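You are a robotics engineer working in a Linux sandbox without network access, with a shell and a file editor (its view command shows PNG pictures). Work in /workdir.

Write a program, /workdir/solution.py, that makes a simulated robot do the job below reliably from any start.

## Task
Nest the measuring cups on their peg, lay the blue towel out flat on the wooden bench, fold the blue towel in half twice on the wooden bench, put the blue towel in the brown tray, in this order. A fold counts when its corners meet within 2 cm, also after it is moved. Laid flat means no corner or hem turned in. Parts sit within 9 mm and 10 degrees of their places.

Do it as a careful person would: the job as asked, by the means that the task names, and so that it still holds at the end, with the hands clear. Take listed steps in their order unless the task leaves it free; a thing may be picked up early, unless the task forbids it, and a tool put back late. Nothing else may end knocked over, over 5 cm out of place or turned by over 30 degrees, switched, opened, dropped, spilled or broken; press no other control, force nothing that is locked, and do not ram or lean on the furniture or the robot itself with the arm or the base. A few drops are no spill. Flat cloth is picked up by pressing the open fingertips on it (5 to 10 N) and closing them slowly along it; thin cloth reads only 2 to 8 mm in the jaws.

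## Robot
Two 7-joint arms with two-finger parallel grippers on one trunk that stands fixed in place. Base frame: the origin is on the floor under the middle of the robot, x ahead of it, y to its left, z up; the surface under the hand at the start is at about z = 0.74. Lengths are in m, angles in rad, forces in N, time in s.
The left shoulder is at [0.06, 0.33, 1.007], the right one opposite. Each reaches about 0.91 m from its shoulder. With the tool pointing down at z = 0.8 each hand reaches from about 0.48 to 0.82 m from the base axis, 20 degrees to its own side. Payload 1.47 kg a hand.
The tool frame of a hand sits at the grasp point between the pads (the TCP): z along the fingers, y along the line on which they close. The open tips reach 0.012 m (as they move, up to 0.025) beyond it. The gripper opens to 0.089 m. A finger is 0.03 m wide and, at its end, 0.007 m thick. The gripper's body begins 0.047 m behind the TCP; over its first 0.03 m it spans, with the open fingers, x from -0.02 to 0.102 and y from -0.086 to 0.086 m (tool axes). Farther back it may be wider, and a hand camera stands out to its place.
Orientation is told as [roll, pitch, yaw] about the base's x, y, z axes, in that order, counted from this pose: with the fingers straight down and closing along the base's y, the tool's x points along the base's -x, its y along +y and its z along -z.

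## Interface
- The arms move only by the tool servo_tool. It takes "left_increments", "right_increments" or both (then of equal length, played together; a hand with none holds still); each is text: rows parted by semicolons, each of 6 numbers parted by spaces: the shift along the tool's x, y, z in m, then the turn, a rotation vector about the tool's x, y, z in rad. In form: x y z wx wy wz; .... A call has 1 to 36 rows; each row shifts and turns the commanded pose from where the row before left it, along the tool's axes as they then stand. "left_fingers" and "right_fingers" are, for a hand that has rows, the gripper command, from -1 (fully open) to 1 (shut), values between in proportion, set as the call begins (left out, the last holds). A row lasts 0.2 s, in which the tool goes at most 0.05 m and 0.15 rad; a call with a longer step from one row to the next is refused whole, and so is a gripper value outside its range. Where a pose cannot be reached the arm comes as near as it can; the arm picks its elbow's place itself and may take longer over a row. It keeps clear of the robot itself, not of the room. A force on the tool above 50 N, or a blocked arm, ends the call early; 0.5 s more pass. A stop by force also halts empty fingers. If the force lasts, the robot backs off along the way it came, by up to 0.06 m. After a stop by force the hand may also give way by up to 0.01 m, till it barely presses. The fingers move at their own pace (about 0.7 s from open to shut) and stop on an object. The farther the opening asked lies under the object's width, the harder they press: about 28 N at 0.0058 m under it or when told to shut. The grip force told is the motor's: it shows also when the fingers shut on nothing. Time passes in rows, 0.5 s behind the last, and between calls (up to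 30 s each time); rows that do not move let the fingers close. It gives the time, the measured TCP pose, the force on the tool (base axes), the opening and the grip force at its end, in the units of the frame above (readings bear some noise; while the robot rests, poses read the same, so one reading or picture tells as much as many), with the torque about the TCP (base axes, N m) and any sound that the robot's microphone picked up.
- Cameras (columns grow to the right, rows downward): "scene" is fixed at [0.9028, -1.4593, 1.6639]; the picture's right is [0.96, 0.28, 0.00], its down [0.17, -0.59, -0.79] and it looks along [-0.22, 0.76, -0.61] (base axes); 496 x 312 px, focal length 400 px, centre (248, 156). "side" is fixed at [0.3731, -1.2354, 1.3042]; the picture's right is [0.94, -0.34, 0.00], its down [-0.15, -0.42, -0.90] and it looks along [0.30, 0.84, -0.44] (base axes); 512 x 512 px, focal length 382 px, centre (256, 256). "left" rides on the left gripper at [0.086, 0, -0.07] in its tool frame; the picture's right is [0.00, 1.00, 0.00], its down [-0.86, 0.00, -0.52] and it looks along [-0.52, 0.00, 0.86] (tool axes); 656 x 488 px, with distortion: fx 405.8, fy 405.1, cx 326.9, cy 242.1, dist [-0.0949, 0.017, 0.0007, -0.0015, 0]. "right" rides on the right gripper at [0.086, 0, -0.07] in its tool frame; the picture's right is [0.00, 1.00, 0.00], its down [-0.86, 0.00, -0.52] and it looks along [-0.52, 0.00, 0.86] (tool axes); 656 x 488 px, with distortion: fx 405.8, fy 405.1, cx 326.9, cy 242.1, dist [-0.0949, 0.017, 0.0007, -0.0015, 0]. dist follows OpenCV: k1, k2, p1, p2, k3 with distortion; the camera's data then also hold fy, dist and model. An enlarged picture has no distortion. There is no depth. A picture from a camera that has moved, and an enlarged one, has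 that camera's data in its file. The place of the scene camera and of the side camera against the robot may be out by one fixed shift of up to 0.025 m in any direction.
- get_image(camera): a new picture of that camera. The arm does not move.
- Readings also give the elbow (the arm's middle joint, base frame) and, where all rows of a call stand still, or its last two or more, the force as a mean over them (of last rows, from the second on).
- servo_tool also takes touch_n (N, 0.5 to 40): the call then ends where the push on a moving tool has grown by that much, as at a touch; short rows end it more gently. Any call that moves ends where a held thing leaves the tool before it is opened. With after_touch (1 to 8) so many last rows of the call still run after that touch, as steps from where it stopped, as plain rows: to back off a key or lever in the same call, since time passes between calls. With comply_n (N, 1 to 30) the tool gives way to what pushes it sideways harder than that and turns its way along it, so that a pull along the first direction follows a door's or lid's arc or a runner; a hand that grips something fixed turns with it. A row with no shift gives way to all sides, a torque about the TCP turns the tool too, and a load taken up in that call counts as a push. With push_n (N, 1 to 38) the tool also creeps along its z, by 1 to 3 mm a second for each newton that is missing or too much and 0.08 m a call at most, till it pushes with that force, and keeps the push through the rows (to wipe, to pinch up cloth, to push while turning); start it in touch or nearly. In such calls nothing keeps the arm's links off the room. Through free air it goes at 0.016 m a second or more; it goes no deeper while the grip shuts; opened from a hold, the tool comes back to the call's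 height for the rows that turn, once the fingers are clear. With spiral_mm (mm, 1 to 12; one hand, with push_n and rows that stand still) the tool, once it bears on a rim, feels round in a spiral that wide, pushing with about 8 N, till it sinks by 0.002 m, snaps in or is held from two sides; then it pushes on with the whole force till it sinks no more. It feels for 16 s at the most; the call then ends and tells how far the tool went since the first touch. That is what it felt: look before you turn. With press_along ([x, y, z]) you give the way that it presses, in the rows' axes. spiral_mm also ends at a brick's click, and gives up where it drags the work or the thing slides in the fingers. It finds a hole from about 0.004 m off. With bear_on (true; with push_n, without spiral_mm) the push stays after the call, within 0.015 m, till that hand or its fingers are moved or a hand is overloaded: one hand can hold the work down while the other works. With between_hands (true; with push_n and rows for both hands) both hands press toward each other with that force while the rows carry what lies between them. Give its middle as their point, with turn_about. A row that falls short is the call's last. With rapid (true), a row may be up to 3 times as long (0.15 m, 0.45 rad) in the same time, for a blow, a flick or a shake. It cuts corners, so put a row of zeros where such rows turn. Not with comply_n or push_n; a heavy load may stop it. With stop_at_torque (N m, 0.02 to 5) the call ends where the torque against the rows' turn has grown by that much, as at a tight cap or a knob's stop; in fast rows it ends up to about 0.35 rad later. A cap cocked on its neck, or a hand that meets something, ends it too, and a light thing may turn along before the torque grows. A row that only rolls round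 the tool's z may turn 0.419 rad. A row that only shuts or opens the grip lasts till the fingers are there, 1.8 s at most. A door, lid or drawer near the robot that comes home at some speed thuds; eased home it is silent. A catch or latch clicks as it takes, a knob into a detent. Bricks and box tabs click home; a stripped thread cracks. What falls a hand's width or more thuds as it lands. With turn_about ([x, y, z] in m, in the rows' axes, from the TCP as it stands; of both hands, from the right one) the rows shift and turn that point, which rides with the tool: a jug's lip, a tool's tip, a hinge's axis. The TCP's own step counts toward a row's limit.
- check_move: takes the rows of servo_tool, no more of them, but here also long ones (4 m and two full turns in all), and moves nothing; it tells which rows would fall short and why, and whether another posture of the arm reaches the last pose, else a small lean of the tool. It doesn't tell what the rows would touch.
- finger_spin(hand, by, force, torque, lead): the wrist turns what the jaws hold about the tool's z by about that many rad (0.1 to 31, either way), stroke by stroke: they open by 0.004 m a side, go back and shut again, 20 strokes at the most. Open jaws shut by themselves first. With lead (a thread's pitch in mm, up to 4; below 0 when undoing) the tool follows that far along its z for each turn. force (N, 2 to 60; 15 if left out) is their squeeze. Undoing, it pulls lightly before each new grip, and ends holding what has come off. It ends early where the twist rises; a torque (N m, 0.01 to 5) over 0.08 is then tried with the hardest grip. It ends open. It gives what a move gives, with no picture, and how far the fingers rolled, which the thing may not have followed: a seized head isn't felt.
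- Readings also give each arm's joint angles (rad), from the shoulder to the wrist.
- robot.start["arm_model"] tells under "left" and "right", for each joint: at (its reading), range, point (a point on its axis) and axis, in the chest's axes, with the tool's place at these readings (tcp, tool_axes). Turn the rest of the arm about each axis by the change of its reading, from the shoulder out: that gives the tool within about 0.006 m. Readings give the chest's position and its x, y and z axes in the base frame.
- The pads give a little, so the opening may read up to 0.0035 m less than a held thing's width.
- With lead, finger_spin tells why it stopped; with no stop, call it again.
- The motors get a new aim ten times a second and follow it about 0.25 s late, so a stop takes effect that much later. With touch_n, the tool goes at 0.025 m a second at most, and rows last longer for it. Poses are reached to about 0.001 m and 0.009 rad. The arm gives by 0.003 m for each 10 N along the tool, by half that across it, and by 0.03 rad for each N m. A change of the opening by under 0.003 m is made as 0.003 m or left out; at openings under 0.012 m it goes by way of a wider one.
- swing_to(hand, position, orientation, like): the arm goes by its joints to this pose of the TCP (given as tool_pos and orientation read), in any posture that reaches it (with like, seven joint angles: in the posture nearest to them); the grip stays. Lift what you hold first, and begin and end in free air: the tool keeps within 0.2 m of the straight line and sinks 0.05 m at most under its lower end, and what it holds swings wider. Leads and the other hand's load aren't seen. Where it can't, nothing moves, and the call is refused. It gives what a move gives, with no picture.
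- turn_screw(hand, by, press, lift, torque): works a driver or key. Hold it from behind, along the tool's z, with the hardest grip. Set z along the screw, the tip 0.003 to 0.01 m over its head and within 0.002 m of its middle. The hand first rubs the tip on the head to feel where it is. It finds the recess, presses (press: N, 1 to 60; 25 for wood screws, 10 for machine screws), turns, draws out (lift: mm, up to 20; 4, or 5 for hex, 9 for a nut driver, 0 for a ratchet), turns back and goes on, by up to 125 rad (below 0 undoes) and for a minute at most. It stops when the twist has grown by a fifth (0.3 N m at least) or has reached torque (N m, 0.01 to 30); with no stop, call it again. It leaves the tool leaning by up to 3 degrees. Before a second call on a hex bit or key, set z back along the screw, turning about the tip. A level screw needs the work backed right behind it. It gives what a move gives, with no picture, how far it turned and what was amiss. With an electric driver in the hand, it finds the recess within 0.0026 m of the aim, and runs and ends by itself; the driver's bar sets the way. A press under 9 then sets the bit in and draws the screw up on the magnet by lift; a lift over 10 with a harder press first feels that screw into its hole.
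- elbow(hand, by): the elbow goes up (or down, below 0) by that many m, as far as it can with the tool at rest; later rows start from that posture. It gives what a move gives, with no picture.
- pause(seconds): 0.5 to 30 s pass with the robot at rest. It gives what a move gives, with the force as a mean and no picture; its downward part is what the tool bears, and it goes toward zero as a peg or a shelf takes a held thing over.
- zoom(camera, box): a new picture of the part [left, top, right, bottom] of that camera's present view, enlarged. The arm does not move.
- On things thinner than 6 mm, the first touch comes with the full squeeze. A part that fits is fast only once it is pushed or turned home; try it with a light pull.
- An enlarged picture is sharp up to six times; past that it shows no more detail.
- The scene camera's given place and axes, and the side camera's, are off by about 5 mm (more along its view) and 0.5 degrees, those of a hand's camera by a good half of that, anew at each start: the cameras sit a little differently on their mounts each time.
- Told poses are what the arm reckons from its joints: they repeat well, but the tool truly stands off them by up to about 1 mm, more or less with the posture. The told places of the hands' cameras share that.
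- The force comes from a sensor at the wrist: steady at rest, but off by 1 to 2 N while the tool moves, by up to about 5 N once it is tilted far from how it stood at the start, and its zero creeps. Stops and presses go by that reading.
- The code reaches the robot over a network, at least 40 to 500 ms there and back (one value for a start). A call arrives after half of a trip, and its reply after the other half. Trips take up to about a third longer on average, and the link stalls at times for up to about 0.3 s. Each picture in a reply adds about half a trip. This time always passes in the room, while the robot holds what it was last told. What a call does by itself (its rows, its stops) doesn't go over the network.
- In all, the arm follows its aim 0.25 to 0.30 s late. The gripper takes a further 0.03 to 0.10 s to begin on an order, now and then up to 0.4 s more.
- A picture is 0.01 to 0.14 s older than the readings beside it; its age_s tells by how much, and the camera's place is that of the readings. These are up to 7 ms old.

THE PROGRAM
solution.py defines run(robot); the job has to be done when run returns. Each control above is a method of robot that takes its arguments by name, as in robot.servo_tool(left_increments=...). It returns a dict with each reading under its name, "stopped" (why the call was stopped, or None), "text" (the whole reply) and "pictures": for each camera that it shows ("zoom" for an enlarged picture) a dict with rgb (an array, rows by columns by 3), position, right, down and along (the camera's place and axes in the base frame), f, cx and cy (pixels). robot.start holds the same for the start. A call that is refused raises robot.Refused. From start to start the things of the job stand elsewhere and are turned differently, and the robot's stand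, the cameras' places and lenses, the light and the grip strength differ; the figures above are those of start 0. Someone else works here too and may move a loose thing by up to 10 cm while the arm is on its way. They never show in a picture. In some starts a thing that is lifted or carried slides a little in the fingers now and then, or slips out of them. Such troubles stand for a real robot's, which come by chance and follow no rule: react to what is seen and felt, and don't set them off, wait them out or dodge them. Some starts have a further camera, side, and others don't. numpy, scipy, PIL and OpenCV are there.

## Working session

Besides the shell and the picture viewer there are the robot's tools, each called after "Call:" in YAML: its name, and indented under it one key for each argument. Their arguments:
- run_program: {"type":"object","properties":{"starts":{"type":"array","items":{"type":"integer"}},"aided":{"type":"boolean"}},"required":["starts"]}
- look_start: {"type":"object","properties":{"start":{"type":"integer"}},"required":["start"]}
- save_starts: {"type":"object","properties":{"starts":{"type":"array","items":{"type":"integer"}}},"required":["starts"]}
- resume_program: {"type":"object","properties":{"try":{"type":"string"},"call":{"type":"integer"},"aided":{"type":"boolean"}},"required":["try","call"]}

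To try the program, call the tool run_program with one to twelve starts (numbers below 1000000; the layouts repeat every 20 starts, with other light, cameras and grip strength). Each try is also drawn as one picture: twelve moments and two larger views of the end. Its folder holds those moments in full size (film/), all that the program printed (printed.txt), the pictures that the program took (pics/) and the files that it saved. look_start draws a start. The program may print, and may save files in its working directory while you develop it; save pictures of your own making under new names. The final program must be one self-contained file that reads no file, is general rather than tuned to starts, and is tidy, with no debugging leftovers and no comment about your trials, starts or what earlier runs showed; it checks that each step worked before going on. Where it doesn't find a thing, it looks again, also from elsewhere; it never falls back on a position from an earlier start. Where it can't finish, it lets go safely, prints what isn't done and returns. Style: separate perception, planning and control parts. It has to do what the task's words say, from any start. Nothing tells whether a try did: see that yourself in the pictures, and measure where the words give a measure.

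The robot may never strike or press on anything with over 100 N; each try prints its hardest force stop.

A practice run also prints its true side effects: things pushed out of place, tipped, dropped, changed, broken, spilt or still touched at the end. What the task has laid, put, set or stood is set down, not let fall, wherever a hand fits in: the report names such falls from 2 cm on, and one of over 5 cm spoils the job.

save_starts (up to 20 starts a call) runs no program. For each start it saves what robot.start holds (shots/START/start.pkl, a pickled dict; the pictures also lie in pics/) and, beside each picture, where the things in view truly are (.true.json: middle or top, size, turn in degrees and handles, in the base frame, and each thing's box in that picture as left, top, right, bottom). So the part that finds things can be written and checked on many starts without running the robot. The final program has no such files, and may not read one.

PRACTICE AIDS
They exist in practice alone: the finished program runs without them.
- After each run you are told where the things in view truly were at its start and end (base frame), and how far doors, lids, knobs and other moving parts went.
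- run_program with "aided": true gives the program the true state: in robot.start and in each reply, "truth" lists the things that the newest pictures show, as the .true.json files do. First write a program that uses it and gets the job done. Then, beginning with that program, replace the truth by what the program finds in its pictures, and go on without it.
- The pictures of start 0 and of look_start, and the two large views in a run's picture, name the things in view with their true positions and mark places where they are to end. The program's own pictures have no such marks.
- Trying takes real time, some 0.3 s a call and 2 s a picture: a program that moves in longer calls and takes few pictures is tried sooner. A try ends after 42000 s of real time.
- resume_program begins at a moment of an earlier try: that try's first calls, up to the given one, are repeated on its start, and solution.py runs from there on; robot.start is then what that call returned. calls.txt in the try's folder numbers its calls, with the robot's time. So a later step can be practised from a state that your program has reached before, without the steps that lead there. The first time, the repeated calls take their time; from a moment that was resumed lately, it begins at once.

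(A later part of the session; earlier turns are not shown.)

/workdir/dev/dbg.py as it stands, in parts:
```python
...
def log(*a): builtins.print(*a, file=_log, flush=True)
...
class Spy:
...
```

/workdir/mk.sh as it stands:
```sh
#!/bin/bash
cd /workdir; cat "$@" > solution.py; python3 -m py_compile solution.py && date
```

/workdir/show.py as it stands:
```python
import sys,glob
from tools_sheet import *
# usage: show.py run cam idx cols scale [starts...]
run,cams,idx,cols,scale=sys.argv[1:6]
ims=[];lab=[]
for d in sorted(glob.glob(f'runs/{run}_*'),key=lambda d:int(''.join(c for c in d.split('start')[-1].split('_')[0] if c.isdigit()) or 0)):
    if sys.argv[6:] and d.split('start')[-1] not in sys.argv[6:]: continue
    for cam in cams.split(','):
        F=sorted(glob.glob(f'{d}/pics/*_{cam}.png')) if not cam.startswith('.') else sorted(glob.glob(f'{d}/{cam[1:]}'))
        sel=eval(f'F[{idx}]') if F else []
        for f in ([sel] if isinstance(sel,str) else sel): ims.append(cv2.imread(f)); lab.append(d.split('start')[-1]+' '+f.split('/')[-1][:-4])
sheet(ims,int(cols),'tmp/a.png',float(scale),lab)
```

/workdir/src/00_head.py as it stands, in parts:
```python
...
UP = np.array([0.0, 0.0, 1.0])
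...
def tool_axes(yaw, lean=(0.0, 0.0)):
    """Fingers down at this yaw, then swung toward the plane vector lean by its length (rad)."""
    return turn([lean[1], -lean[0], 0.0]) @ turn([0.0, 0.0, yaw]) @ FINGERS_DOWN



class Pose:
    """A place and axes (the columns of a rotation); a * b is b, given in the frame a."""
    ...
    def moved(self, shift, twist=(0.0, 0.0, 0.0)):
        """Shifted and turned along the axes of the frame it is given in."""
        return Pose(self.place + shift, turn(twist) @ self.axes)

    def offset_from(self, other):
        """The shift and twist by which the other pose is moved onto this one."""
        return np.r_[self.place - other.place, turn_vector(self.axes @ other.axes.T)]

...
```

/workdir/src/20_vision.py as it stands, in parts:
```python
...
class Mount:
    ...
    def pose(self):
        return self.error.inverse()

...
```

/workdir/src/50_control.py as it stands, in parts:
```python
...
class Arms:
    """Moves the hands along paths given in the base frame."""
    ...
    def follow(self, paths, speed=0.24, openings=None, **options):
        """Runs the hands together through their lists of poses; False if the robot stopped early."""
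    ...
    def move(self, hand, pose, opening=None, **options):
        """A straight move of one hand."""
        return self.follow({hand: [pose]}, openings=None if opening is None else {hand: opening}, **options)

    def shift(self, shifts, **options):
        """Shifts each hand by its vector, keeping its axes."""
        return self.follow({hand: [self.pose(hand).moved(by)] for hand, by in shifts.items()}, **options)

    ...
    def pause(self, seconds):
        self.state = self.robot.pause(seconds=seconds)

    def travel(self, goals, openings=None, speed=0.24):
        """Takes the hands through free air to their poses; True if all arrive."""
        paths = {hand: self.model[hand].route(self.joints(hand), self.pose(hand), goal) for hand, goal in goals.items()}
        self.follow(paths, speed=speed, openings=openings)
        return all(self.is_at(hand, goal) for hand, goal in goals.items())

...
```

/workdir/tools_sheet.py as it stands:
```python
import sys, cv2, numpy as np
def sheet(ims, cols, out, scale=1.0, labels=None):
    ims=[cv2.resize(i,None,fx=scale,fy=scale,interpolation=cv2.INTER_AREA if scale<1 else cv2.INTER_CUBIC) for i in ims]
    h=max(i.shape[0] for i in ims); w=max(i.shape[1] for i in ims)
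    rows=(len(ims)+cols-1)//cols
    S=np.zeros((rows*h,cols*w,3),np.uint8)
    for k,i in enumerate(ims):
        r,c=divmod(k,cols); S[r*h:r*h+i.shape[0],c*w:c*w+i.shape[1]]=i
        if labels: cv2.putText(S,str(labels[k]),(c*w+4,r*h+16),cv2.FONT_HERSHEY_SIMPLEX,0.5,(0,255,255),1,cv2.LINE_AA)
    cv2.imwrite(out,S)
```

```bash
cd /workdir; for s in 0 5; do echo == $s; grep -v '^#' runs/011_start$s/log.txt | grep -v 'held\|found\|^tray\|^board' | cut -c1-150 | awk 'NR>14'; grep 'stopped\|REFUSED\|swing' runs/011_start$s/log.txt | cut -c1-260; done; for s in 9 10; do echo == $s; grep -v '^#' runs/011_start$s/log.txt | tail -7 | cut -c1-200; done
```

```text
== 0
  pregrasp pink share 1.00 at [583.223 161.037 791.552] tilt 0.5 yaw 89.5 | err [-1.7  0.7 -0.4] yaw 0.5 truetilt 0
  refit teal share 0.82 at [463.657 175.443 791.812] tilt 0.0 yaw 179.5 | err [-0.1  0.6 -0.2] yaw 0.5 truetilt 0
  check share 0.86 at [464.041 175.199 791.641] tilt 0.1 yaw 179.4 | err [ 0.2  0.5 -0.3] yaw 0.4 truetilt 0 
        share 0.97 at [461.886 175.234 803.255] tilt 2.9 yaw 179.5 | err [ 1.2 -0.5 -0.4] yaw 0.5 truetilt 0 
        local [ 2.176 -0.036 11.61   1.074 51.953  1.599] True True
  refit orange share 1.00 at [676.604  94.574 787.22 ] tilt 20.5 yaw -88.6 | err [-2.8  1.3  0.3] yaw 0.4 truetilt 19
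  hold (array([0.062, 0.   , 0.019]), array([-0.921,  0.   , -0.389]), array([ 0.389,  0.   , -0.921]), array([0.408, 1.073, 0.027, 0.911, 0.074, 1.22
  pregrasp orange share 1.00 at [675.857  94.315 783.36 ] tilt 20.0 yaw -88.5 | err [-1.2  1.3 -3.7] yaw 0.5 truetilt 19
  refit orange share 1.00 at [676.229  94.751 786.928] tilt 20.1 yaw -88.5 | err [-2.8  1.4  0.1] yaw 0.5 truetilt 19
  hold (array([0.047, 0.   , 0.019]), array([-0.98 ,  0.   , -0.199]), array([ 0.199,  0.   , -0.98 ]), array([ 0.47 ,  1.172, -0.024,  0.705, -0.062,
  refit orange share 1.00 at [676.636  94.479 787.95 ] tilt 20.9 yaw -88.7 | err [-2.7  1.4  0.9] yaw 0.3 truetilt 19
  hold (array([0.062, 0.   , 0.019]), array([-0.921,  0.   , -0.389]), array([ 0.389,  0.   , -0.921]), array([0.412, 1.071, 0.025, 0.914, 0.067, 1.21
  pregrasp orange share 1.00 at [676.761  93.22  787.   ] tilt 19.8 yaw -88.5 | err [-0.3  0.1 -0. ] yaw 0.5 truetilt 19
  refit teal share 0.72 at [463.783 175.215 791.787] tilt 0.1 yaw 179.7 | err [-0.   0.4 -0.2] yaw 0.7 truetilt 0
  check share 0.87 at [463.698 174.75  791.12 ] tilt 0.1 yaw 179.6 | err [-0.1 -0.1 -0.8] yaw 0.6 truetilt 0 
        share 0.86 at [463.352 174.373 808.378] tilt 0.6 yaw 179.2 | err [ 0.5 -0.   1.1] yaw 0.2 truetilt 0 
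        local [ 0.378  0.351 17.258 -4.01   9.894 -6.822] True True
  refit white share 0.85 at [628.868 323.07  792.993] tilt 1.1 yaw 11.6 | err [-0.7  0.   1.7] yaw 0.6 truetilt 0
  hold (array([0.07 , 0.   , 0.018]), array([ 1., -0.,  0.]), array([ 0.,  0., -1.]), array([-0.008,  0.72 , -0.002,  1.469, -0.006,  0.935,  0.197]))
  pregrasp white share 0.82 at [627.519 323.753 791.27 ] tilt 1.2 yaw 11.5 | err [-1.9  0.6  0.1] yaw 0.5 truetilt 0
  refit white share 0.18 at [615.075 323.18  773.699] tilt 14.1 yaw 10.5 | err [-46.   23.7  -8.2] yaw 2.5 truetilt 0
  search white share 0.98 at [662.353 302.495 809.54 ] tilt 6.9 yaw 8.2 | err [-4.8  1.3 13.2] yaw 0.2 truetilt 0
  refit white share 0.90 at [663.482 301.791 793.651] tilt 0.3 yaw 7.9 | err [-1.   0.3  1.6] yaw -0.1 truetilt 0
  hold (array([0.07 , 0.   , 0.018]), array([ 1., -0.,  0.]), array([ 0.,  0., -1.]), array([ 0.03 ,  0.88 , -0.001,  1.187, -0.004,  1.078,  0.169]))
  pregrasp white share 0.87 at [662.724 301.586 792.155] tilt 1.0 yaw 7.9 | err [-1.4 -0.   0.8] yaw -0.1 truetilt 0
  refit teal share 0.85 at [464.147 174.664 793.016] tilt 0.1 yaw 178.3 | err [0.4 0.4 1. ] yaw -0.7 truetilt 0
  check share 0.77 at [463.14  175.164 792.701] tilt 0.2 yaw 179.9 | err [-0.7  0.2  0.8] yaw 0.9 truetilt 0 
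        share 1.00 at [462.291 174.    812.415] tilt 0.5 yaw 178.4 | err [-1.5  0.2  0.2] yaw 0.4 truetilt 0 
        local [  0.918   1.137  19.713  -5.62    9.996 -26.129] True True
RESULT True {'yellow': <<run_path>.Pose object at 0x7f40336ff590>, 'pink': <<run_path>.Pose object at 0x7f40336e6390>, 'orange': <<run_path>.Pose obje
#20 t=29.4 w=2 servo[7]  l [0.368 0.368 0.878] [-0.01  0.    2.72] F[ 0.   0.1 -0.2] op0.0112/0 q[ 0.3 -0.5 -0.5  2.7 -0.3  0.9 -0.3] stopped in row 7 (left hand): the held thing left the tool; the commanded pose is now the measured one 
#73 swing_to REFUSED it found no way there; nothing moved
#101 t=150.7 w=2 servo[24]  l [0.657 0.298 0.89 ] [-0.    0.01  2.81] F[-0.2  0.4  0.1] op0.0112/0 q[-0.8  1.5  1.9  1.5 -1.6  1.9  0.4] stopped in row 4 (left hand): the held thing left the tool; the commanded pose is now the measured one 
#102 t=155.0 w=3 swing[]  l [0.453 0.084 0.915] [ 0.01  0.06 -0.01] F[-0.4  0.1  0.3] op0.0112/0 q[ 0.5  0.1  0.1  2.1  0.   1.  -2.6]  
== 5
  pregrasp pink share 1.00 at [482.119 331.444 792.411] tilt 0.2 yaw 78.8 | err [-0.6 -0.6  0.3] yaw -0.2 truetilt 0
  refit teal share 0.88 at [378.645 248.78  791.687] tilt 0.1 yaw -119.5 | err [-0.1  0.3 -0.3] yaw -0.5 truetilt 0
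  check share 0.95 at [378.935 249.167 790.881] tilt 0.2 yaw -119.6 | err [ 0.2  0.7 -1. ] yaw -0.6 truetilt 0 
        share 0.95 at [377.797 247.181 803.161] tilt 4.0 yaw -119.8 | err [ 0.5  0.9 -1. ] yaw 0.2 truetilt 0 
        local [ 2.325 -0.012 12.273 14.009 70.846 -3.096] True True
  refit orange share 0.99 at [674.566 257.482 786.293] tilt 14.3 yaw -19.9 | err [-1.4  0.4  1.1] yaw -0.9 truetilt 14
  hold (array([0.067, 0.   , 0.019]), array([ 0.98 , -0.   ,  0.199]), array([ 0.199,  0.   , -0.98 ]), array([ 0.124,  1.046,  0.01 ,  0.947,  0.027,
  pregrasp orange share 0.95 at [673.783 257.676 783.775] tilt 14.1 yaw -19.8 | err [-2.1  0.6 -1.3] yaw -0.8 truetilt 14
  refit orange share 1.00 at [674.816 257.178 786.683] tilt 14.1 yaw -19.9 | err [-1.1  0.1  1.7] yaw -0.9 truetilt 14
  hold (array([0.067, 0.   , 0.019]), array([ 0.98 , -0.   ,  0.199]), array([ 0.199,  0.   , -0.98 ]), array([ 0.125,  1.04 ,  0.009,  0.956,  0.027,
  pregrasp orange share 0.91 at [674.556 257.131 785.266] tilt 14.0 yaw -19.8 | err [-1.3  0.1  0.3] yaw -0.8 truetilt 14
  refit teal share 0.86 at [378.974 249.65  791.401] tilt 0.0 yaw -119.3 | err [ 0.3  1.2 -0.6] yaw -0.3 truetilt 0
  check share 0.89 at [379.181 249.009 790.589] tilt 0.1 yaw -120.1 | err [ 0.2  0.7 -1.3] yaw -1.1 truetilt 0 
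        share 0.92 at [376.845 248.579 807.654] tilt 1.1 yaw -118.5 | err [-0.  -0.2  0.5] yaw -0.5 truetilt 0 
        local [ 1.588 -1.809 17.061 18.204  7.215 26.976] True True
  refit white share 0.92 at [544.19  440.568 793.458] tilt 0.8 yaw 20.8 | err [-1.2 -0.5  2. ] yaw -0.2 truetilt 0
  hold (array([0.07 , 0.   , 0.018]), array([ 1., -0.,  0.]), array([ 0.,  0., -1.]), array([-0.241,  0.497, -0.   ,  1.839, -0.001,  0.792,  0.123]))
  pregrasp white share 0.86 at [543.545 440.062 792.058] tilt 1.0 yaw 20.8 | err [-1.7 -1.3  0.6] yaw -0.2 truetilt 0
  refit teal share 0.83 at [378.995 249.466 791.764] tilt 0.0 yaw -119.5 | err [ 0.3  1.  -0.2] yaw -0.5 truetilt 0
  check share 0.90 at [378.85  248.881 790.686] tilt 0.1 yaw -120.2 | err [-0.1  0.6 -1.2] yaw -1.2 truetilt 0 
        share 0.99 at [377.196 247.272 811.112] tilt 0.9 yaw -119.2 | err [-1.  -0.4 -1.2] yaw -0.2 truetilt 0 
        local [  2.274  -0.623  20.42  -14.705   9.702  16.325] True True
RESULT True {'yellow': <<run_path>.Pose object at 0x7f3e8af4ec90>, 'pink': <<run_path>.Pose object at 0x7f3e8af1b530>, 'orange': <<run_path>.Pose obje
#101 t=159.6 w=4 servo[8] touch_n=2.5 l [0.345 0.19  0.837] [-0.01 -0.01  1.06] F[-0.4  0.3  0.3] op0.0200/23 q[ 0.5 -0.3 -0.1  2.8 -0.1  0.7 -1.6] stopped in row 8 (left hand): the force on the tool changed by as much as was asked; the commanded pose now li 
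== 9
  refit white share 0.96 at [565.178 443.611 755.437] tilt 83.7 yaw 178.6 | err [ -4.7  -0.3 -10.2] yaw 76.6 truetilt 88
  hold (array([-0.003,  0.015, -0.017]), array([ 0.094, -0.532,  0.841]), array([ 0.146, -0.829, -0.54 ]), array([-0.437,  0.588,  0.109,  1.847,  0.431,  0.972,  0.948]))
  pregrasp white share 0.32 at [570.098 443.32  764.858] tilt 87.2 yaw 178.9 | err [ 0.7 -0.9 -2.6] yaw 76.9 truetilt 88
  refit white share 0.96 at [564.997 443.221 753.618] tilt 83.4 yaw 178.4 | err [ -5.   -0.6 -11.8] yaw 76.4 truetilt 88
  hold (array([-0.003,  0.015, -0.012]), array([ 0.094, -0.532,  0.841]), array([ 0.146, -0.829, -0.54 ]), array([-0.438,  0.597,  0.105,  1.832,  0.418,  0.983,  0.953]))
  pregrasp white share 0.12 at [566.483 436.302 757.31 ] tilt 83.9 yaw 176.0 | err [-4.  -5.9 -9.2] yaw 74.0 truetilt 88
RESULT False {'yellow': <<run_path>.Pose object at 0x7fa15834f7d0>, 'pink': <<run_path>.Pose object at 0x7fa15834c950>, 'orange': <<run_path>.Pose object at 0x7fa15834e810>}
== 10
  refit orange share 0.86 at [641.481 192.185 786.595] tilt 20.9 yaw 63.2 | err [-0.7 -0.6 -0.8] yaw 3.2 truetilt 21
  hold (array([0.062, 0.   , 0.018]), array([-1.,  0.,  0.]), array([ 0.,  0., -1.]), array([ 0.104,  1.127,  0.017,  0.77 ,  0.044,  1.604, -1.961]))
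  refit orange share 0.92 at [641.765 192.065 786.485] tilt 21.1 yaw 63.5 | err [-0.6 -0.5 -0.8] yaw 3.5 truetilt 21
  hold (array([0.062, 0.   , 0.018]), array([-1.,  0.,  0.]), array([ 0.,  0., -1.]), array([ 0.106,  1.14 ,  0.016,  0.745,  0.041,  1.621, -1.954]))
  refit orange share 0.90 at [641.871 191.97  786.111] tilt 21.1 yaw 63.4 | err [-0.4 -0.7 -1.2] yaw 3.4 truetilt 21
  hold (array([0.062, 0.   , 0.018]), array([-1.,  0.,  0.]), array([ 0.,  0., -1.]), array([ 0.105,  1.141,  0.017,  0.745,  0.043,  1.619, -1.957]))
RESULT False {'yellow': <<run_path>.Pose object at 0x7f77c20a3770>, 'pink': <<run_path>.Pose object at 0x7f77c20faf30>}
```

```bash
cd /workdir; grep -A7 'hold (array(\[0.062' runs/011_start10/log.txt | tail -9 | cut -c1-260; echo; sed -n '/#66 /,/#76 /p' runs/011_start0/log.txt | grep '^#' | cut -c1-200;  echo; grep -A9 'refit orange share 0.99' runs/011_start5/log.txt | cut -c1-200; grep 'held' runs/011_start0/log.txt | cut -c1-100 | tail -12; rm -f tmp/a.png; python3 show.py 011 left=-4: 4 0.6 9 2>/dev/null; python3 show.py 011 left -4: 4 0.6 9
```

```text
#80 t=166.0 w=3 servo[24] left_fin=0.06 l [0.68  0.237 0.893] [0.04 0.26 0.17] F[-0.1 -0.1 -0.1] op0.0415/0 q[ 0.6  1.4 -1.8  0.8  1.5  2.1  3.1]  
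#81 swing_to REFUSED it found no way there; nothing moved
#82 t=170.9 w=3 servo[18] left_fin=-1.0 l [0.655 0.221 0.944] [-0.    0.   -2.04] F[-0.2  0.4 -0.4] op0.0887/0 q[ 1.   1.4 -1.8  1.4  1.4  1.9  0.7]  
#83 get_image left
  refit orange share 0.90 at [641.871 191.97  786.111] tilt 21.1 yaw 63.4 | err [-0.4 -0.7 -1.2] yaw 3.4 truetilt 21
  hold (array([0.062, 0.   , 0.018]), array([-1.,  0.,  0.]), array([ 0.,  0., -1.]), array([ 0.105,  1.141,  0.017,  0.745,  0.043,  1.619, -1.957]))
#84 t=176.1 w=3 servo[24] left_fin=0.06 l [0.68  0.238 0.894] [0.04 0.25 0.17] F[ 0.2  0.4 -0.1] op0.0418/0 q[ 0.6  1.4 -1.8  0.8  1.5  2.1  3.1]  
#85 swing_to REFUSED it found no way there; nothing moved
RESULT False {'yellow': <<run_path>.Pose object at 0x7f77c20a3770>, 'pink': <<run_path>.Pose object at 0x7f77c20faf30>}

#66 get_image left
#67 t=94.5 w=2 servo[6] touch_n=4 l [0.676 0.031 0.777] [ 0.   -0.05 -1.54] F[-0.4  0.   0. ] op0.0416/0 q[ 0.7  1.  -0.5  1.1  0.5  1.1  1.8]  
#68 t=95.7 w=1 servo[2]  l [0.684 0.033 0.829] [-0.1  -0.06 -1.51] F[-0.5 -0.1 -0.2] op0.0416/0 q[ 0.6  1.1 -0.5  0.8  0.5  1.4  1.9]  
#69 t=96.7 w=1 servo[2]  l [0.685 0.034 0.866] [-0.1  -0.06 -1.51] F[-0.4 -0.3 -0.3] op0.0416/0 q[ 0.6  1.1 -0.5  0.7  0.5  1.5  1.9]  
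#70 t=102.2 w=3 servo[24] left_fin=-1.0 l [0.676 0.065 0.941] [-0.  -0.   1.6] F[0.  0.2 0.2] op0.0888/0 q[ 0.4  0.8 -0.1  1.   0.   1.4 -1.2]  
#71 get_image left
#72 t=108.0 w=4 servo[24] left_fin=0.06 l [0.68  0.048 0.891] [ 0.04  0.1  -0.63] F[0.4 0.3 0.4] op0.0423/0 q[ 0.1  1.4  1.6  0.6 -1.5  1.9 -3.1]  
#73 swing_to REFUSED it found no way there; nothing moved
#74 t=113.2 w=3 servo[18] left_fin=-1.0 l [0.677 0.065 0.941] [ 0.   -0.    1.59] F[-0.2  0.   0.5] op0.0888/0 q[-0.1  1.3  1.7  0.9 -1.5  1.9 -0.7]  
#75 get_image left
#76 t=119.1 w=4 servo[24] left_fin=0.06 l [0.684 0.032 0.869] [-0.09 -0.05 -1.51] F[-0.2 -0.5  0.2] op0.0423/0 q[ 0.1  1.4  1.6  0.7 -1.4  1.8  2.4]  

  refit orange share 0.99 at [674.566 257.482 786.293] tilt 14.3 yaw -19.9 | err [-1.4  0.4  1.1] yaw -0.9 truetilt 14
  hold (array([0.067, 0.   , 0.019]), array([ 0.98 , -0.   ,  0.199]), array([ 0.199,  0.   , -0.98 ]), array([ 0.124,  1.046,  0.01 ,  0.947,  0.027,  1.203, -0.218]))
#64 t=102.9 w=1 servo[3] left_fin=0.06 l [0.743 0.236 0.875] [ 0.05 -0.04  2.81] F[-0.3 -0.1 -0.4] op0.0415/0 q[ 0.3  1.  -0.5  0.8  0.4  1.5 -0.4]  
#65 t=103.8 w=1 servo[1]  l [0.744 0.235 0.837] [ 0.04 -0.04  2.8 ] F[-0.2 -0.1  1.1] op0.0415/0 q[ 0.4  1.1 -0.5  0.9  0.5  1.4 -0.4]  
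#66 get_image left
  pregrasp orange share 0.95 at [673.783 257.676 783.775] tilt 14.1 yaw -19.8 | err [-2.1  0.6 -1.3] yaw -0.8 truetilt 14
#67 t=106.5 w=2 servo[6] touch_n=4 l [0.739 0.235 0.782] [ 0.05 -0.05  2.81] F[-0.1  0.1  0.2] op0.0415/0 q[ 0.4  1.1 -0.5  0.9  0.5  1.3 -0.4]  
#68 t=108.3 w=1 servo[2]  l [0.742 0.236 0.833] [ 0.04 -0.05  2.81] F[ 0.  -0.1 -0.1] op0.0415/0 q[ 0.4  1.1 -0.5  0.9  0.5  1.4 -0.4]  
#69 t=109.3 w=1 servo[2]  l [0.741 0.236 0.866] [ 0.04 -0.05  2.81] F[-0.3  0.3 -0.3] op0.0415/0 q[ 0.3  1.  -0.5  0.8  0.5  1.4 -0.4]  
#70 t=110.5 w=1 servo[3] left_fin=-1.0 l [0.702 0.248 0.942] [0.  0.  2.8] F[-0.3 -0.1 -0.2] op0.0887/0 q[ 0.5  0.7 -0.6  1.2  0.4  1.3 -0.4]  
  held yellow change [-0.047  0.281 -0.178 -0.162 -2.341  1.415] share 0.96 at [464.904 174.193 841.
  held pink change [-0.679 -0.685 -0.839  4.935 -2.115 -3.512] share 0.99 at [582.515 162.288 867.01
  held pink change [-0.53   0.333 -0.201 -0.925  1.345 -0.026] share 0.98 at [523.18  295.239 884.99
  held pink change [ 0.103 -0.059  0.037  3.029  0.075  1.745] share 0.98 at [464.079 174.916 845.35
  held orange change [ 0.67   0.215  0.495  4.584  7.55  -5.637] share 1.00 at [676.535  94.333 871.
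  held orange change [ 0.166 -0.897 -0.478  6.562  3.526 -1.697] share 1.00 at [584.531 294.994 891.
  held orange change [-0.131  0.198  0.273 -3.097  2.471  0.865] share 1.00 at [463.61  174.998 850.
  held white change [  0.096   0.305   1.203 -13.31  -57.018   1.232] share 0.85 at [626.22  324.382
#101 t=150.7 w=2 servo[24]  l [0.657 0.298 0.89 ] [-0.    0.01  2.81] F[-0.2  0.4  0.1] op0.0112/0 q
  held white change [  1.35    0.514   0.121 -13.201 -32.192   3.463] share 0.80 at [660.899 302.186
  held white change [-2.725  0.313 -0.118 -9.584  0.591  0.925] share 0.90 at [521.     82.499 895.8
  held white change [-0.616 -0.467 -1.559 12.27   3.136 -2.502] share 0.88 at [463.811 175.283 857.5
```

View /workdir/tmp/a.png

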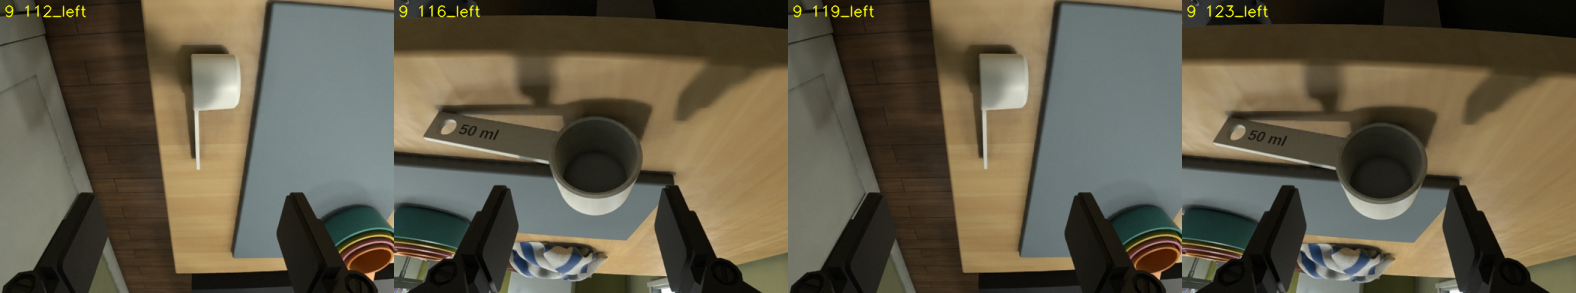

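```bash
cd /workdir; cat > dev/exp6.py <<'EOF'
def run(robot):
    r = Spy(robot); a = Arms(r); h='left'
    def show(tag, goal): log('   ', tag, np.round(a.pose(h).offset_from(goal)*1000,1), a.state['left_elbow'], a.state['text'][:0])
    for p in ((0.45,0.3,0.95),(0.74,0.24,0.9)):
        g=Pose(p,tool_axes(np.pi)); a.travel({h:g}); show('travel',g); a.pause(0.5); show('+0.5',g); a.pause(0.5); show('+1',g)
        g=a.pose(h).moved(-0.04*UP); a.move(h,g); show('1 row',g); a.pause(0.5); show('+0.5',g); a.pause(0.5); show('+1',g)
        g=a.pose(h).moved(0.04*UP); a.follow({h:[g,g]}); show('1+1 row',g); a.pause(0.5); show('+0.5',g)
        g=a.pose(h).moved(-0.04*UP); a.follow({h:[g,g,g]}); show('1+2 row',g); a.pause(0.5); show('+0.5',g)
    g0=a.pose(h); a.shift({h:np.array([0.15,0,0])}); show('too far',g0); log(a.state['text'][:700])
    a.pause(0.5); g=a.pose(h).moved([-0.15,0,0]); a.move(h,g); show('back',g); a.pause(0.5); show('+0.5',g)
    g=a.pose(h).moved([0.04,0,0]); a.move(h,g); a.pause(0.5); g=a.pose(h).moved([0.03,0,0]); a.move(h,g);a.pause(0.5)
    g=Pose((0.72,0.24,0.9),tool_axes(np.pi)); a.travel({h:g})
    for yaw in (1.0,np.pi,-1.0,np.pi):
        g=Pose((0.72,0.24,0.9),tool_axes(yaw)); a.travel({h:g}); show('roll',g)
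    g=Pose((0.72,0.24,0.9),tool_axes(0.7)); a.travel({h:g}); show('roll',g)
    a.state=r.elbow(hand=h,by=0.2); show('elbow',g); log(a.state['text'][:300])
    g=Pose((0.4,0.1,0.9),tool_axes(2.0)); a.travel({h:g}); show('near',g)
    a.state=r.elbow(hand=h,by=0.2); show('elbow',g)
    g=Pose((0.5,0.1,0.8),tool_axes(2.0)); a.travel({h:g}); g=g.moved(-0.06*UP); a.move(h,g,touch_n=3); log(a.state['text'][:500]); a.pause(0.5)
    g=a.pose(h).moved(0.05*UP); a.move(h,g); a.pause(0.5); show('after touch',g)
    log(r.start['arm_model']['left']['range'])
EOF
./mk.sh src/00* src/20* src/30* src/35* src/40* src/42* src/50* dev/dbg.py dev/exp6.py
```

```text
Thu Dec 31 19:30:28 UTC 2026
```

Call:
run_program:
  starts: [0]
  aided: true

```text
start 0: the program ran to its end; ended at 73 s after 42 calls; force stops 0; side effects: none; picture: runs/012_start0/film.png
truly, at the start (base frame, m): teal measuring cup middle [0.438, 0.175, 0.784], turned -91.0 degrees; yellow measuring cup middle [0.403, 0.354, 0.772], turned -114.0 degrees; pink measuring cup middle [0.585, 0.193, 0.772], turned 179.0 degrees; orange measuring cup middle [0.678, 0.066, 0.756], turned 1.0 degrees; white measuring cup middle [0.668, 0.331, 0.772], turned 101.0 degrees; blue towel middle [0.412, -0.174, 0.765], its own corners [[0.491, -0.258, 0.741], [0.449, -0.118, 0.76], [0.411, -0.122, 0.815], [0.359, -0.29, 0.742]], 22% lying open; wooden bench top [0.665, -0.16, 0.74], turned -90.0 degrees; linen tray top [0.472, -0.551, 0.746], turned -80.0 degrees; cup board middle [0.535, 0.232, 0.746], turned -91.0 degrees
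truly, at the end (base frame, m): teal measuring cup middle [0.438, 0.175, 0.784], turned -91.0 degrees; yellow measuring cup middle [0.403, 0.354, 0.772], turned -114.0 degrees; pink measuring cup middle [0.585, 0.193, 0.772], turned 179.0 degrees; orange measuring cup middle [0.678, 0.066, 0.756], turned 1.0 degrees; white measuring cup middle [0.668, 0.331, 0.772], turned 101.0 degrees; blue towel middle [0.412, -0.174, 0.765], its own corners [[0.491, -0.258, 0.741], [0.449, -0.118, 0.76], [0.411, -0.122, 0.815], [0.359, -0.29, 0.742]], 22% lying open; wooden bench top [0.665, -0.16, 0.74], turned -90.0 degrees; linen tray top [0.472, -0.551, 0.746], turned -80.0 degrees; cup board middle [0.535, 0.232, 0.746], turned -91.0 degrees
```

```bash
cd /workdir; cut -c1-330 runs/012_start0/log.txt | grep -v ' pause' | sed 's/F\[[^]]*\] op[0-9./]*//'
```

```text
#1 t=5.4 w=3 servo[24]  l [0.45  0.3   0.949] [ 0.   -0.   -3.14]  q[ 0.2 -0.2 -0.1  2.3 -0.   1.   0.1]  
    travel [ 0.3 -0.2 -1.3 -2.   3.   3.6] [0.0428, 0.3398, 1.304] 
    +0.5 [ 0.7 -0.2 -0.5 -2.   3.  -0.6] [0.0428, 0.3398, 1.304] 
    +1 [ 0.7 -0.2 -0.5 -2.   3.  -0.6] [0.0428, 0.3398, 1.304] 
#4 t=8.5 w=0 servo[1]  l [0.45  0.3   0.909] [ 0.   -0.    3.14]  q[ 0.2 -0.2 -0.1  2.4 -0.   0.9  0.1]  
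    1 row [-0.4  0.5 -0.2  0.   0.   0. ] [0.0591, 0.3369, 1.3051] 
    +0.5 [-0.6  0.5  0.   0.   0.   0. ] [0.058, 0.3369, 1.305] 
    +1 [-0.6  0.5 -0.1  0.   0.   0. ] [0.058, 0.3369, 1.305] 
#7 t=11.7 w=1 servo[2]  l [0.451 0.301 0.95 ] [ 0.   -0.    3.14]  q[ 0.2 -0.2 -0.1  2.3 -0.   1.   0.1]  
    1+1 row [ 0.8  0.3  0.4 -0.  -1.  -0. ] [0.043, 0.34, 1.304] 
    +0.5 [0.7 0.3 0.1 0.  0.  0. ] [0.043, 0.34, 1.304] 
#9 t=14.0 w=1 servo[3]  l [0.451 0.3   0.909] [ 0.   -0.    3.14]  q[ 0.2 -0.2 -0.1  2.4 -0.   0.9  0.1]  
    1+2 row [ 0.  -0.3 -0.6  0.   0.   0. ] [0.0592, 0.336, 1.305] 
    +0.5 [ 0.  -0.4 -0.4  0.   0.   0. ] [0.0592, 0.336, 1.305] 
#11 t=17.5 w=1 servo[9]  l [0.739 0.24  0.902] [-0.    0.   -3.14]  q[ 0.2  0.9 -0.1  0.9  0.1  1.3  0.1]  
    travel [-0.8  0.   1.7  2.   0.   1.6] [0.3149, 0.29, 1.1551] 
    +0.5 [ 0.   0.3  0.8  2.  -2.  -0.4] [0.3149, 0.29, 1.1551] 
    +1 [ 0.   0.3  0.8  2.  -2.  -0.4] [0.3149, 0.29, 1.1551] 
#14 t=21.3 w=1 servo[1]  l [0.74  0.241 0.862] [-0.    0.   -3.14]  q[ 0.2  0.9 -0.1  1.   0.1  1.2  0.1]  
    1 row [-0.1  0.4  1.1  0.   0.   0. ] [0.3178, 0.2888, 1.15] 
    +0.5 [0.  0.2 1.5 0.  0.  0. ] [0.318, 0.2893, 1.1509] 
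    +1 [0.  0.2 1.5 0.  0.  0. ] [0.318, 0.2893, 1.1509] 
#17 t=25.4 w=1 servo[2]  l [0.74  0.241 0.901] [-0.    0.   -3.14]  q[ 0.2  0.9 -0.1  0.9  0.1  1.3  0.1]  
    1+1 row [ 0.2  0.1 -1.5  0.   0.   0. ] [0.316, 0.291, 1.1538] 
    +0.5 [ 0.1  0.1 -1.4  0.   0.   0. ] [0.316, 0.291, 1.1538] 
#19 t=27.7 w=1 servo[3]  l [0.74  0.24  0.861] [-0.    0.   -3.14]  q[ 0.2  0.9 -0.1  1.   0.1  1.2  0.1]  
    1+2 row [ 0.2 -0.2  0.5 -0.  -2.   0. ] [0.318, 0.2898, 1.1498] 
    +0.5 [0. 0. 0. 0. 0. 0.] [0.318, 0.2898, 1.1498] 
#21 t=30.5 w=1 servo[4]  l [0.772 0.24  0.861] [-0.    0.   -3.14]  q[ 0.1  1.2 -0.1  0.4  0.1  1.5  0.1]  
    too far [32.3 -0.2  0.4 -0.  -2.   0. ] [0.3519, 0.2931, 1.053] 
time: 30.5
left_tool_pos: [0.7724, 0.2404, 0.8613]
left_orientation: [-0.002, 0.004, -3.142]
left_contact_force: [0.0, -0.1, 0.1]
left_moment: [0.01, 0.0, 0.0]
left_opening: 0.0888
left_gripper_force: 0.2
left_joint angles: [0.138, 1.237, -0.061, 0.401, 0.056, 1.501, 0.115]
left_elbow: [0.3519, 0.2931, 1.053]
left hand out of reach, approached as far as the arm can: row 1 (row 1: the arm is stretched; short by 0.005 m and 0.0 rad)
right_tool_pos: [0.431, -0.1695, 1.0187]
right_orientation: [0.002, 0.0, 0.0]
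right_contact_force: [0.0, -0.1, 0.1]
right_moment: [0.02, 0.0, 0.01]
right_opening: 0.0888
right_gripper_force: 0.1
right_joint angles: [1.442, -0.421, -0.881, 2.138, -0.333, 1.293, -2.4
#23 t=33.4 w=1 servo[4]  l [0.622 0.239 0.861] [-0.    0.   -3.14]  q[ 0.3  0.4 -0.2  1.8  0.1  0.9  0.1]  
    back [-0.3 -0.8 -0.4 -0.  -1.   0. ] [0.2259, 0.284, 1.25] 
    +0.5 [ 0.7 -0.6 -0.4  0.   2.  -0. ] [0.2271, 0.2838, 1.2492] 
#25 t=36.1 w=1 servo[1]  l [0.662 0.24  0.861] [-0.    0.   -3.14]  q[ 0.3  0.6 -0.2  1.6  0.1  1.   0.1]  
#27 t=38.2 w=1 servo[1]  l [0.691 0.241 0.861] [-0.    0.   -3.14]  q[ 0.3  0.7 -0.2  1.4  0.1  1.1  0.1]  
#29 t=40.5 w=1 servo[3]  l [0.72  0.239 0.9  ] [-0.    0.   -3.14]  q[ 0.2  0.8 -0.2  1.1  0.1  1.3  0.1]  
#30 t=44.3 w=2 servo[15]  l [0.721 0.239 0.9  ] [0. 0. 1.]  q[ 0.   0.8  0.2  1.1 -0.2  1.3 -1.9]  
    roll [ 0.5 -0.8 -0.4  0.5  4.4 -0. ] [0.3031, 0.3169, 1.1779] 
#31 t=48.0 w=2 servo[15]  l [0.72  0.241 0.9  ] [ 0.01  0.   -3.14]  q[ 0.2  0.8 -0.2  1.1  0.1  1.2  0.1]  
    roll [ 0.2  0.6  0.3 -7.  -4.   1.6] [0.296, 0.282, 1.182] 
#32 t=51.7 w=2 servo[15]  l [0.719 0.24  0.9  ] [ 0.  0. -1.]  q[ 0.4  0.8 -0.5  1.1  0.4  1.3  2.1]  
    roll [-0.7  0.1 -0.4  3.4  2.2  0. ] [0.2941, 0.2488, 1.1721] 
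#33 t=55.5 w=2 servo[15]  l [0.72 0.24 0.9 ] [-0.    0.    3.14]  q[ 0.2  0.8 -0.2  1.1  0.1  1.3  0.1]  
    roll [-0.1  0.2 -0.1  2.  -0.  -1.6] [0.296, 0.281, 1.181] 
#34 t=59.7 w=3 servo[18]  l [0.72 0.24 0.9 ] [-0.01  0.    0.7 ]  q[-0.   0.8  0.3  1.1 -0.2  1.3 -2.2]  
    roll [-0.2  0.3 -0.2 -5.9 -2.3 -2. ] [0.3019, 0.3218, 1.181] 
#35 t=60.6 w=1 elbow[] by=0.2 l [0.72 0.24 0.9 ] [-0.   0.   0.7]  q[-0.   0.8  0.3  1.1 -0.2  1.3 -2.2]  
    elbow [-0.2  0.2  0.1 -5.1 -1.7  0. ] [0.3019, 0.3218, 1.181] 
time: 60.6
left_tool_pos: [0.7198, 0.2402, 0.9001]
left_orientation: [-0.005, 0.002, 0.7]
left_contact_force: [-0.3, 0.0, -0.2]
left_moment: [0.0, -0.03, 0.0]
left_opening: 0.0888
left_gripper_force: 0.0
left_joint angles: [-0.024, 0.775, 0.262, 1.134, -0.187, 1.251, -2.217]
left_elbow: [0.3019, 0.3
#36 t=63.9 w=2 servo[9]  l [0.4   0.101 0.9  ] [-0. -0.  2.]  q[ 0.2 -0.1  0.4  2.4  0.   0.9 -0.6]  
    near [ 0.3  1.3  0.2  5.8 -0.6 -0. ] [0.071, 0.3091, 1.3039] 
#37 t=64.8 w=1 elbow[] by=0.2 l [0.4   0.101 0.9  ] [-0. -0.  2.]  q[ 0.2 -0.1  0.4  2.4  0.   0.9 -0.6]  
    elbow [ 0.3  1.2  0.1  5.8 -0.7 -2. ] [0.071, 0.3091, 1.3039] 
#38 t=66.8 w=1 servo[3]  l [0.5   0.099 0.8  ] [-0. -0.  2.]  q[ 0.2  0.4  0.3  2.1 -0.2  0.7 -0.5]  
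#39 t=69.2 w=2 servo[2] touch_n=3 l [0.499 0.1   0.764] [0. 0. 2.]  q[ 0.2  0.4  0.3  2.1 -0.2  0.6 -0.5] stopped in row 2 (left hand): the force on the tool changed by as much as was asked; the commanded pose now li 
time: 69.2
left_tool_pos: [0.4993, 0.0997, 0.7642]
left_orientation: [0.0, 0.005, 1.999]
left_contact_force: [-0.4, -0.2, 0.8]
left_moment: [0.02, -0.05, -0.01]
left_opening: 0.0888
left_gripper_force: 0.1
left_joint angles: [0.216, 0.429, 0.264, 2.143, -0.192, 0.588, -0.525]
left_elbow: [0.221, 0.281, 1.252]
right_tool_pos: [0.4309, -0.1695, 1.0187]
right_orientation: [0.002, 0.0, 0.0]
right_contact_force: [-0.1, -0.2, -0.2]
right_moment: [0.02, 0.0, 0.01]
right_opening: 0.0888
right_gripper_fo
#41 t=72.2 w=1 servo[2]  l [0.499 0.1   0.813] [0. 0. 2.]  q[ 0.2  0.3  0.3  2.1 -0.1  0.7 -0.6]  
    after touch [-0.1  0.3 -1.1  0.   0.   0. ] [0.1939, 0.288, 1.2689] 
[[-3.05433, 3.05433], [-2.02458, 2.05949], [-3.05433, 3.05433], [-0.05236, 3.15905], [-3.05433, 3.05433], [-1.65806, 3.10669], [-3.05433, 3.05433]]
```

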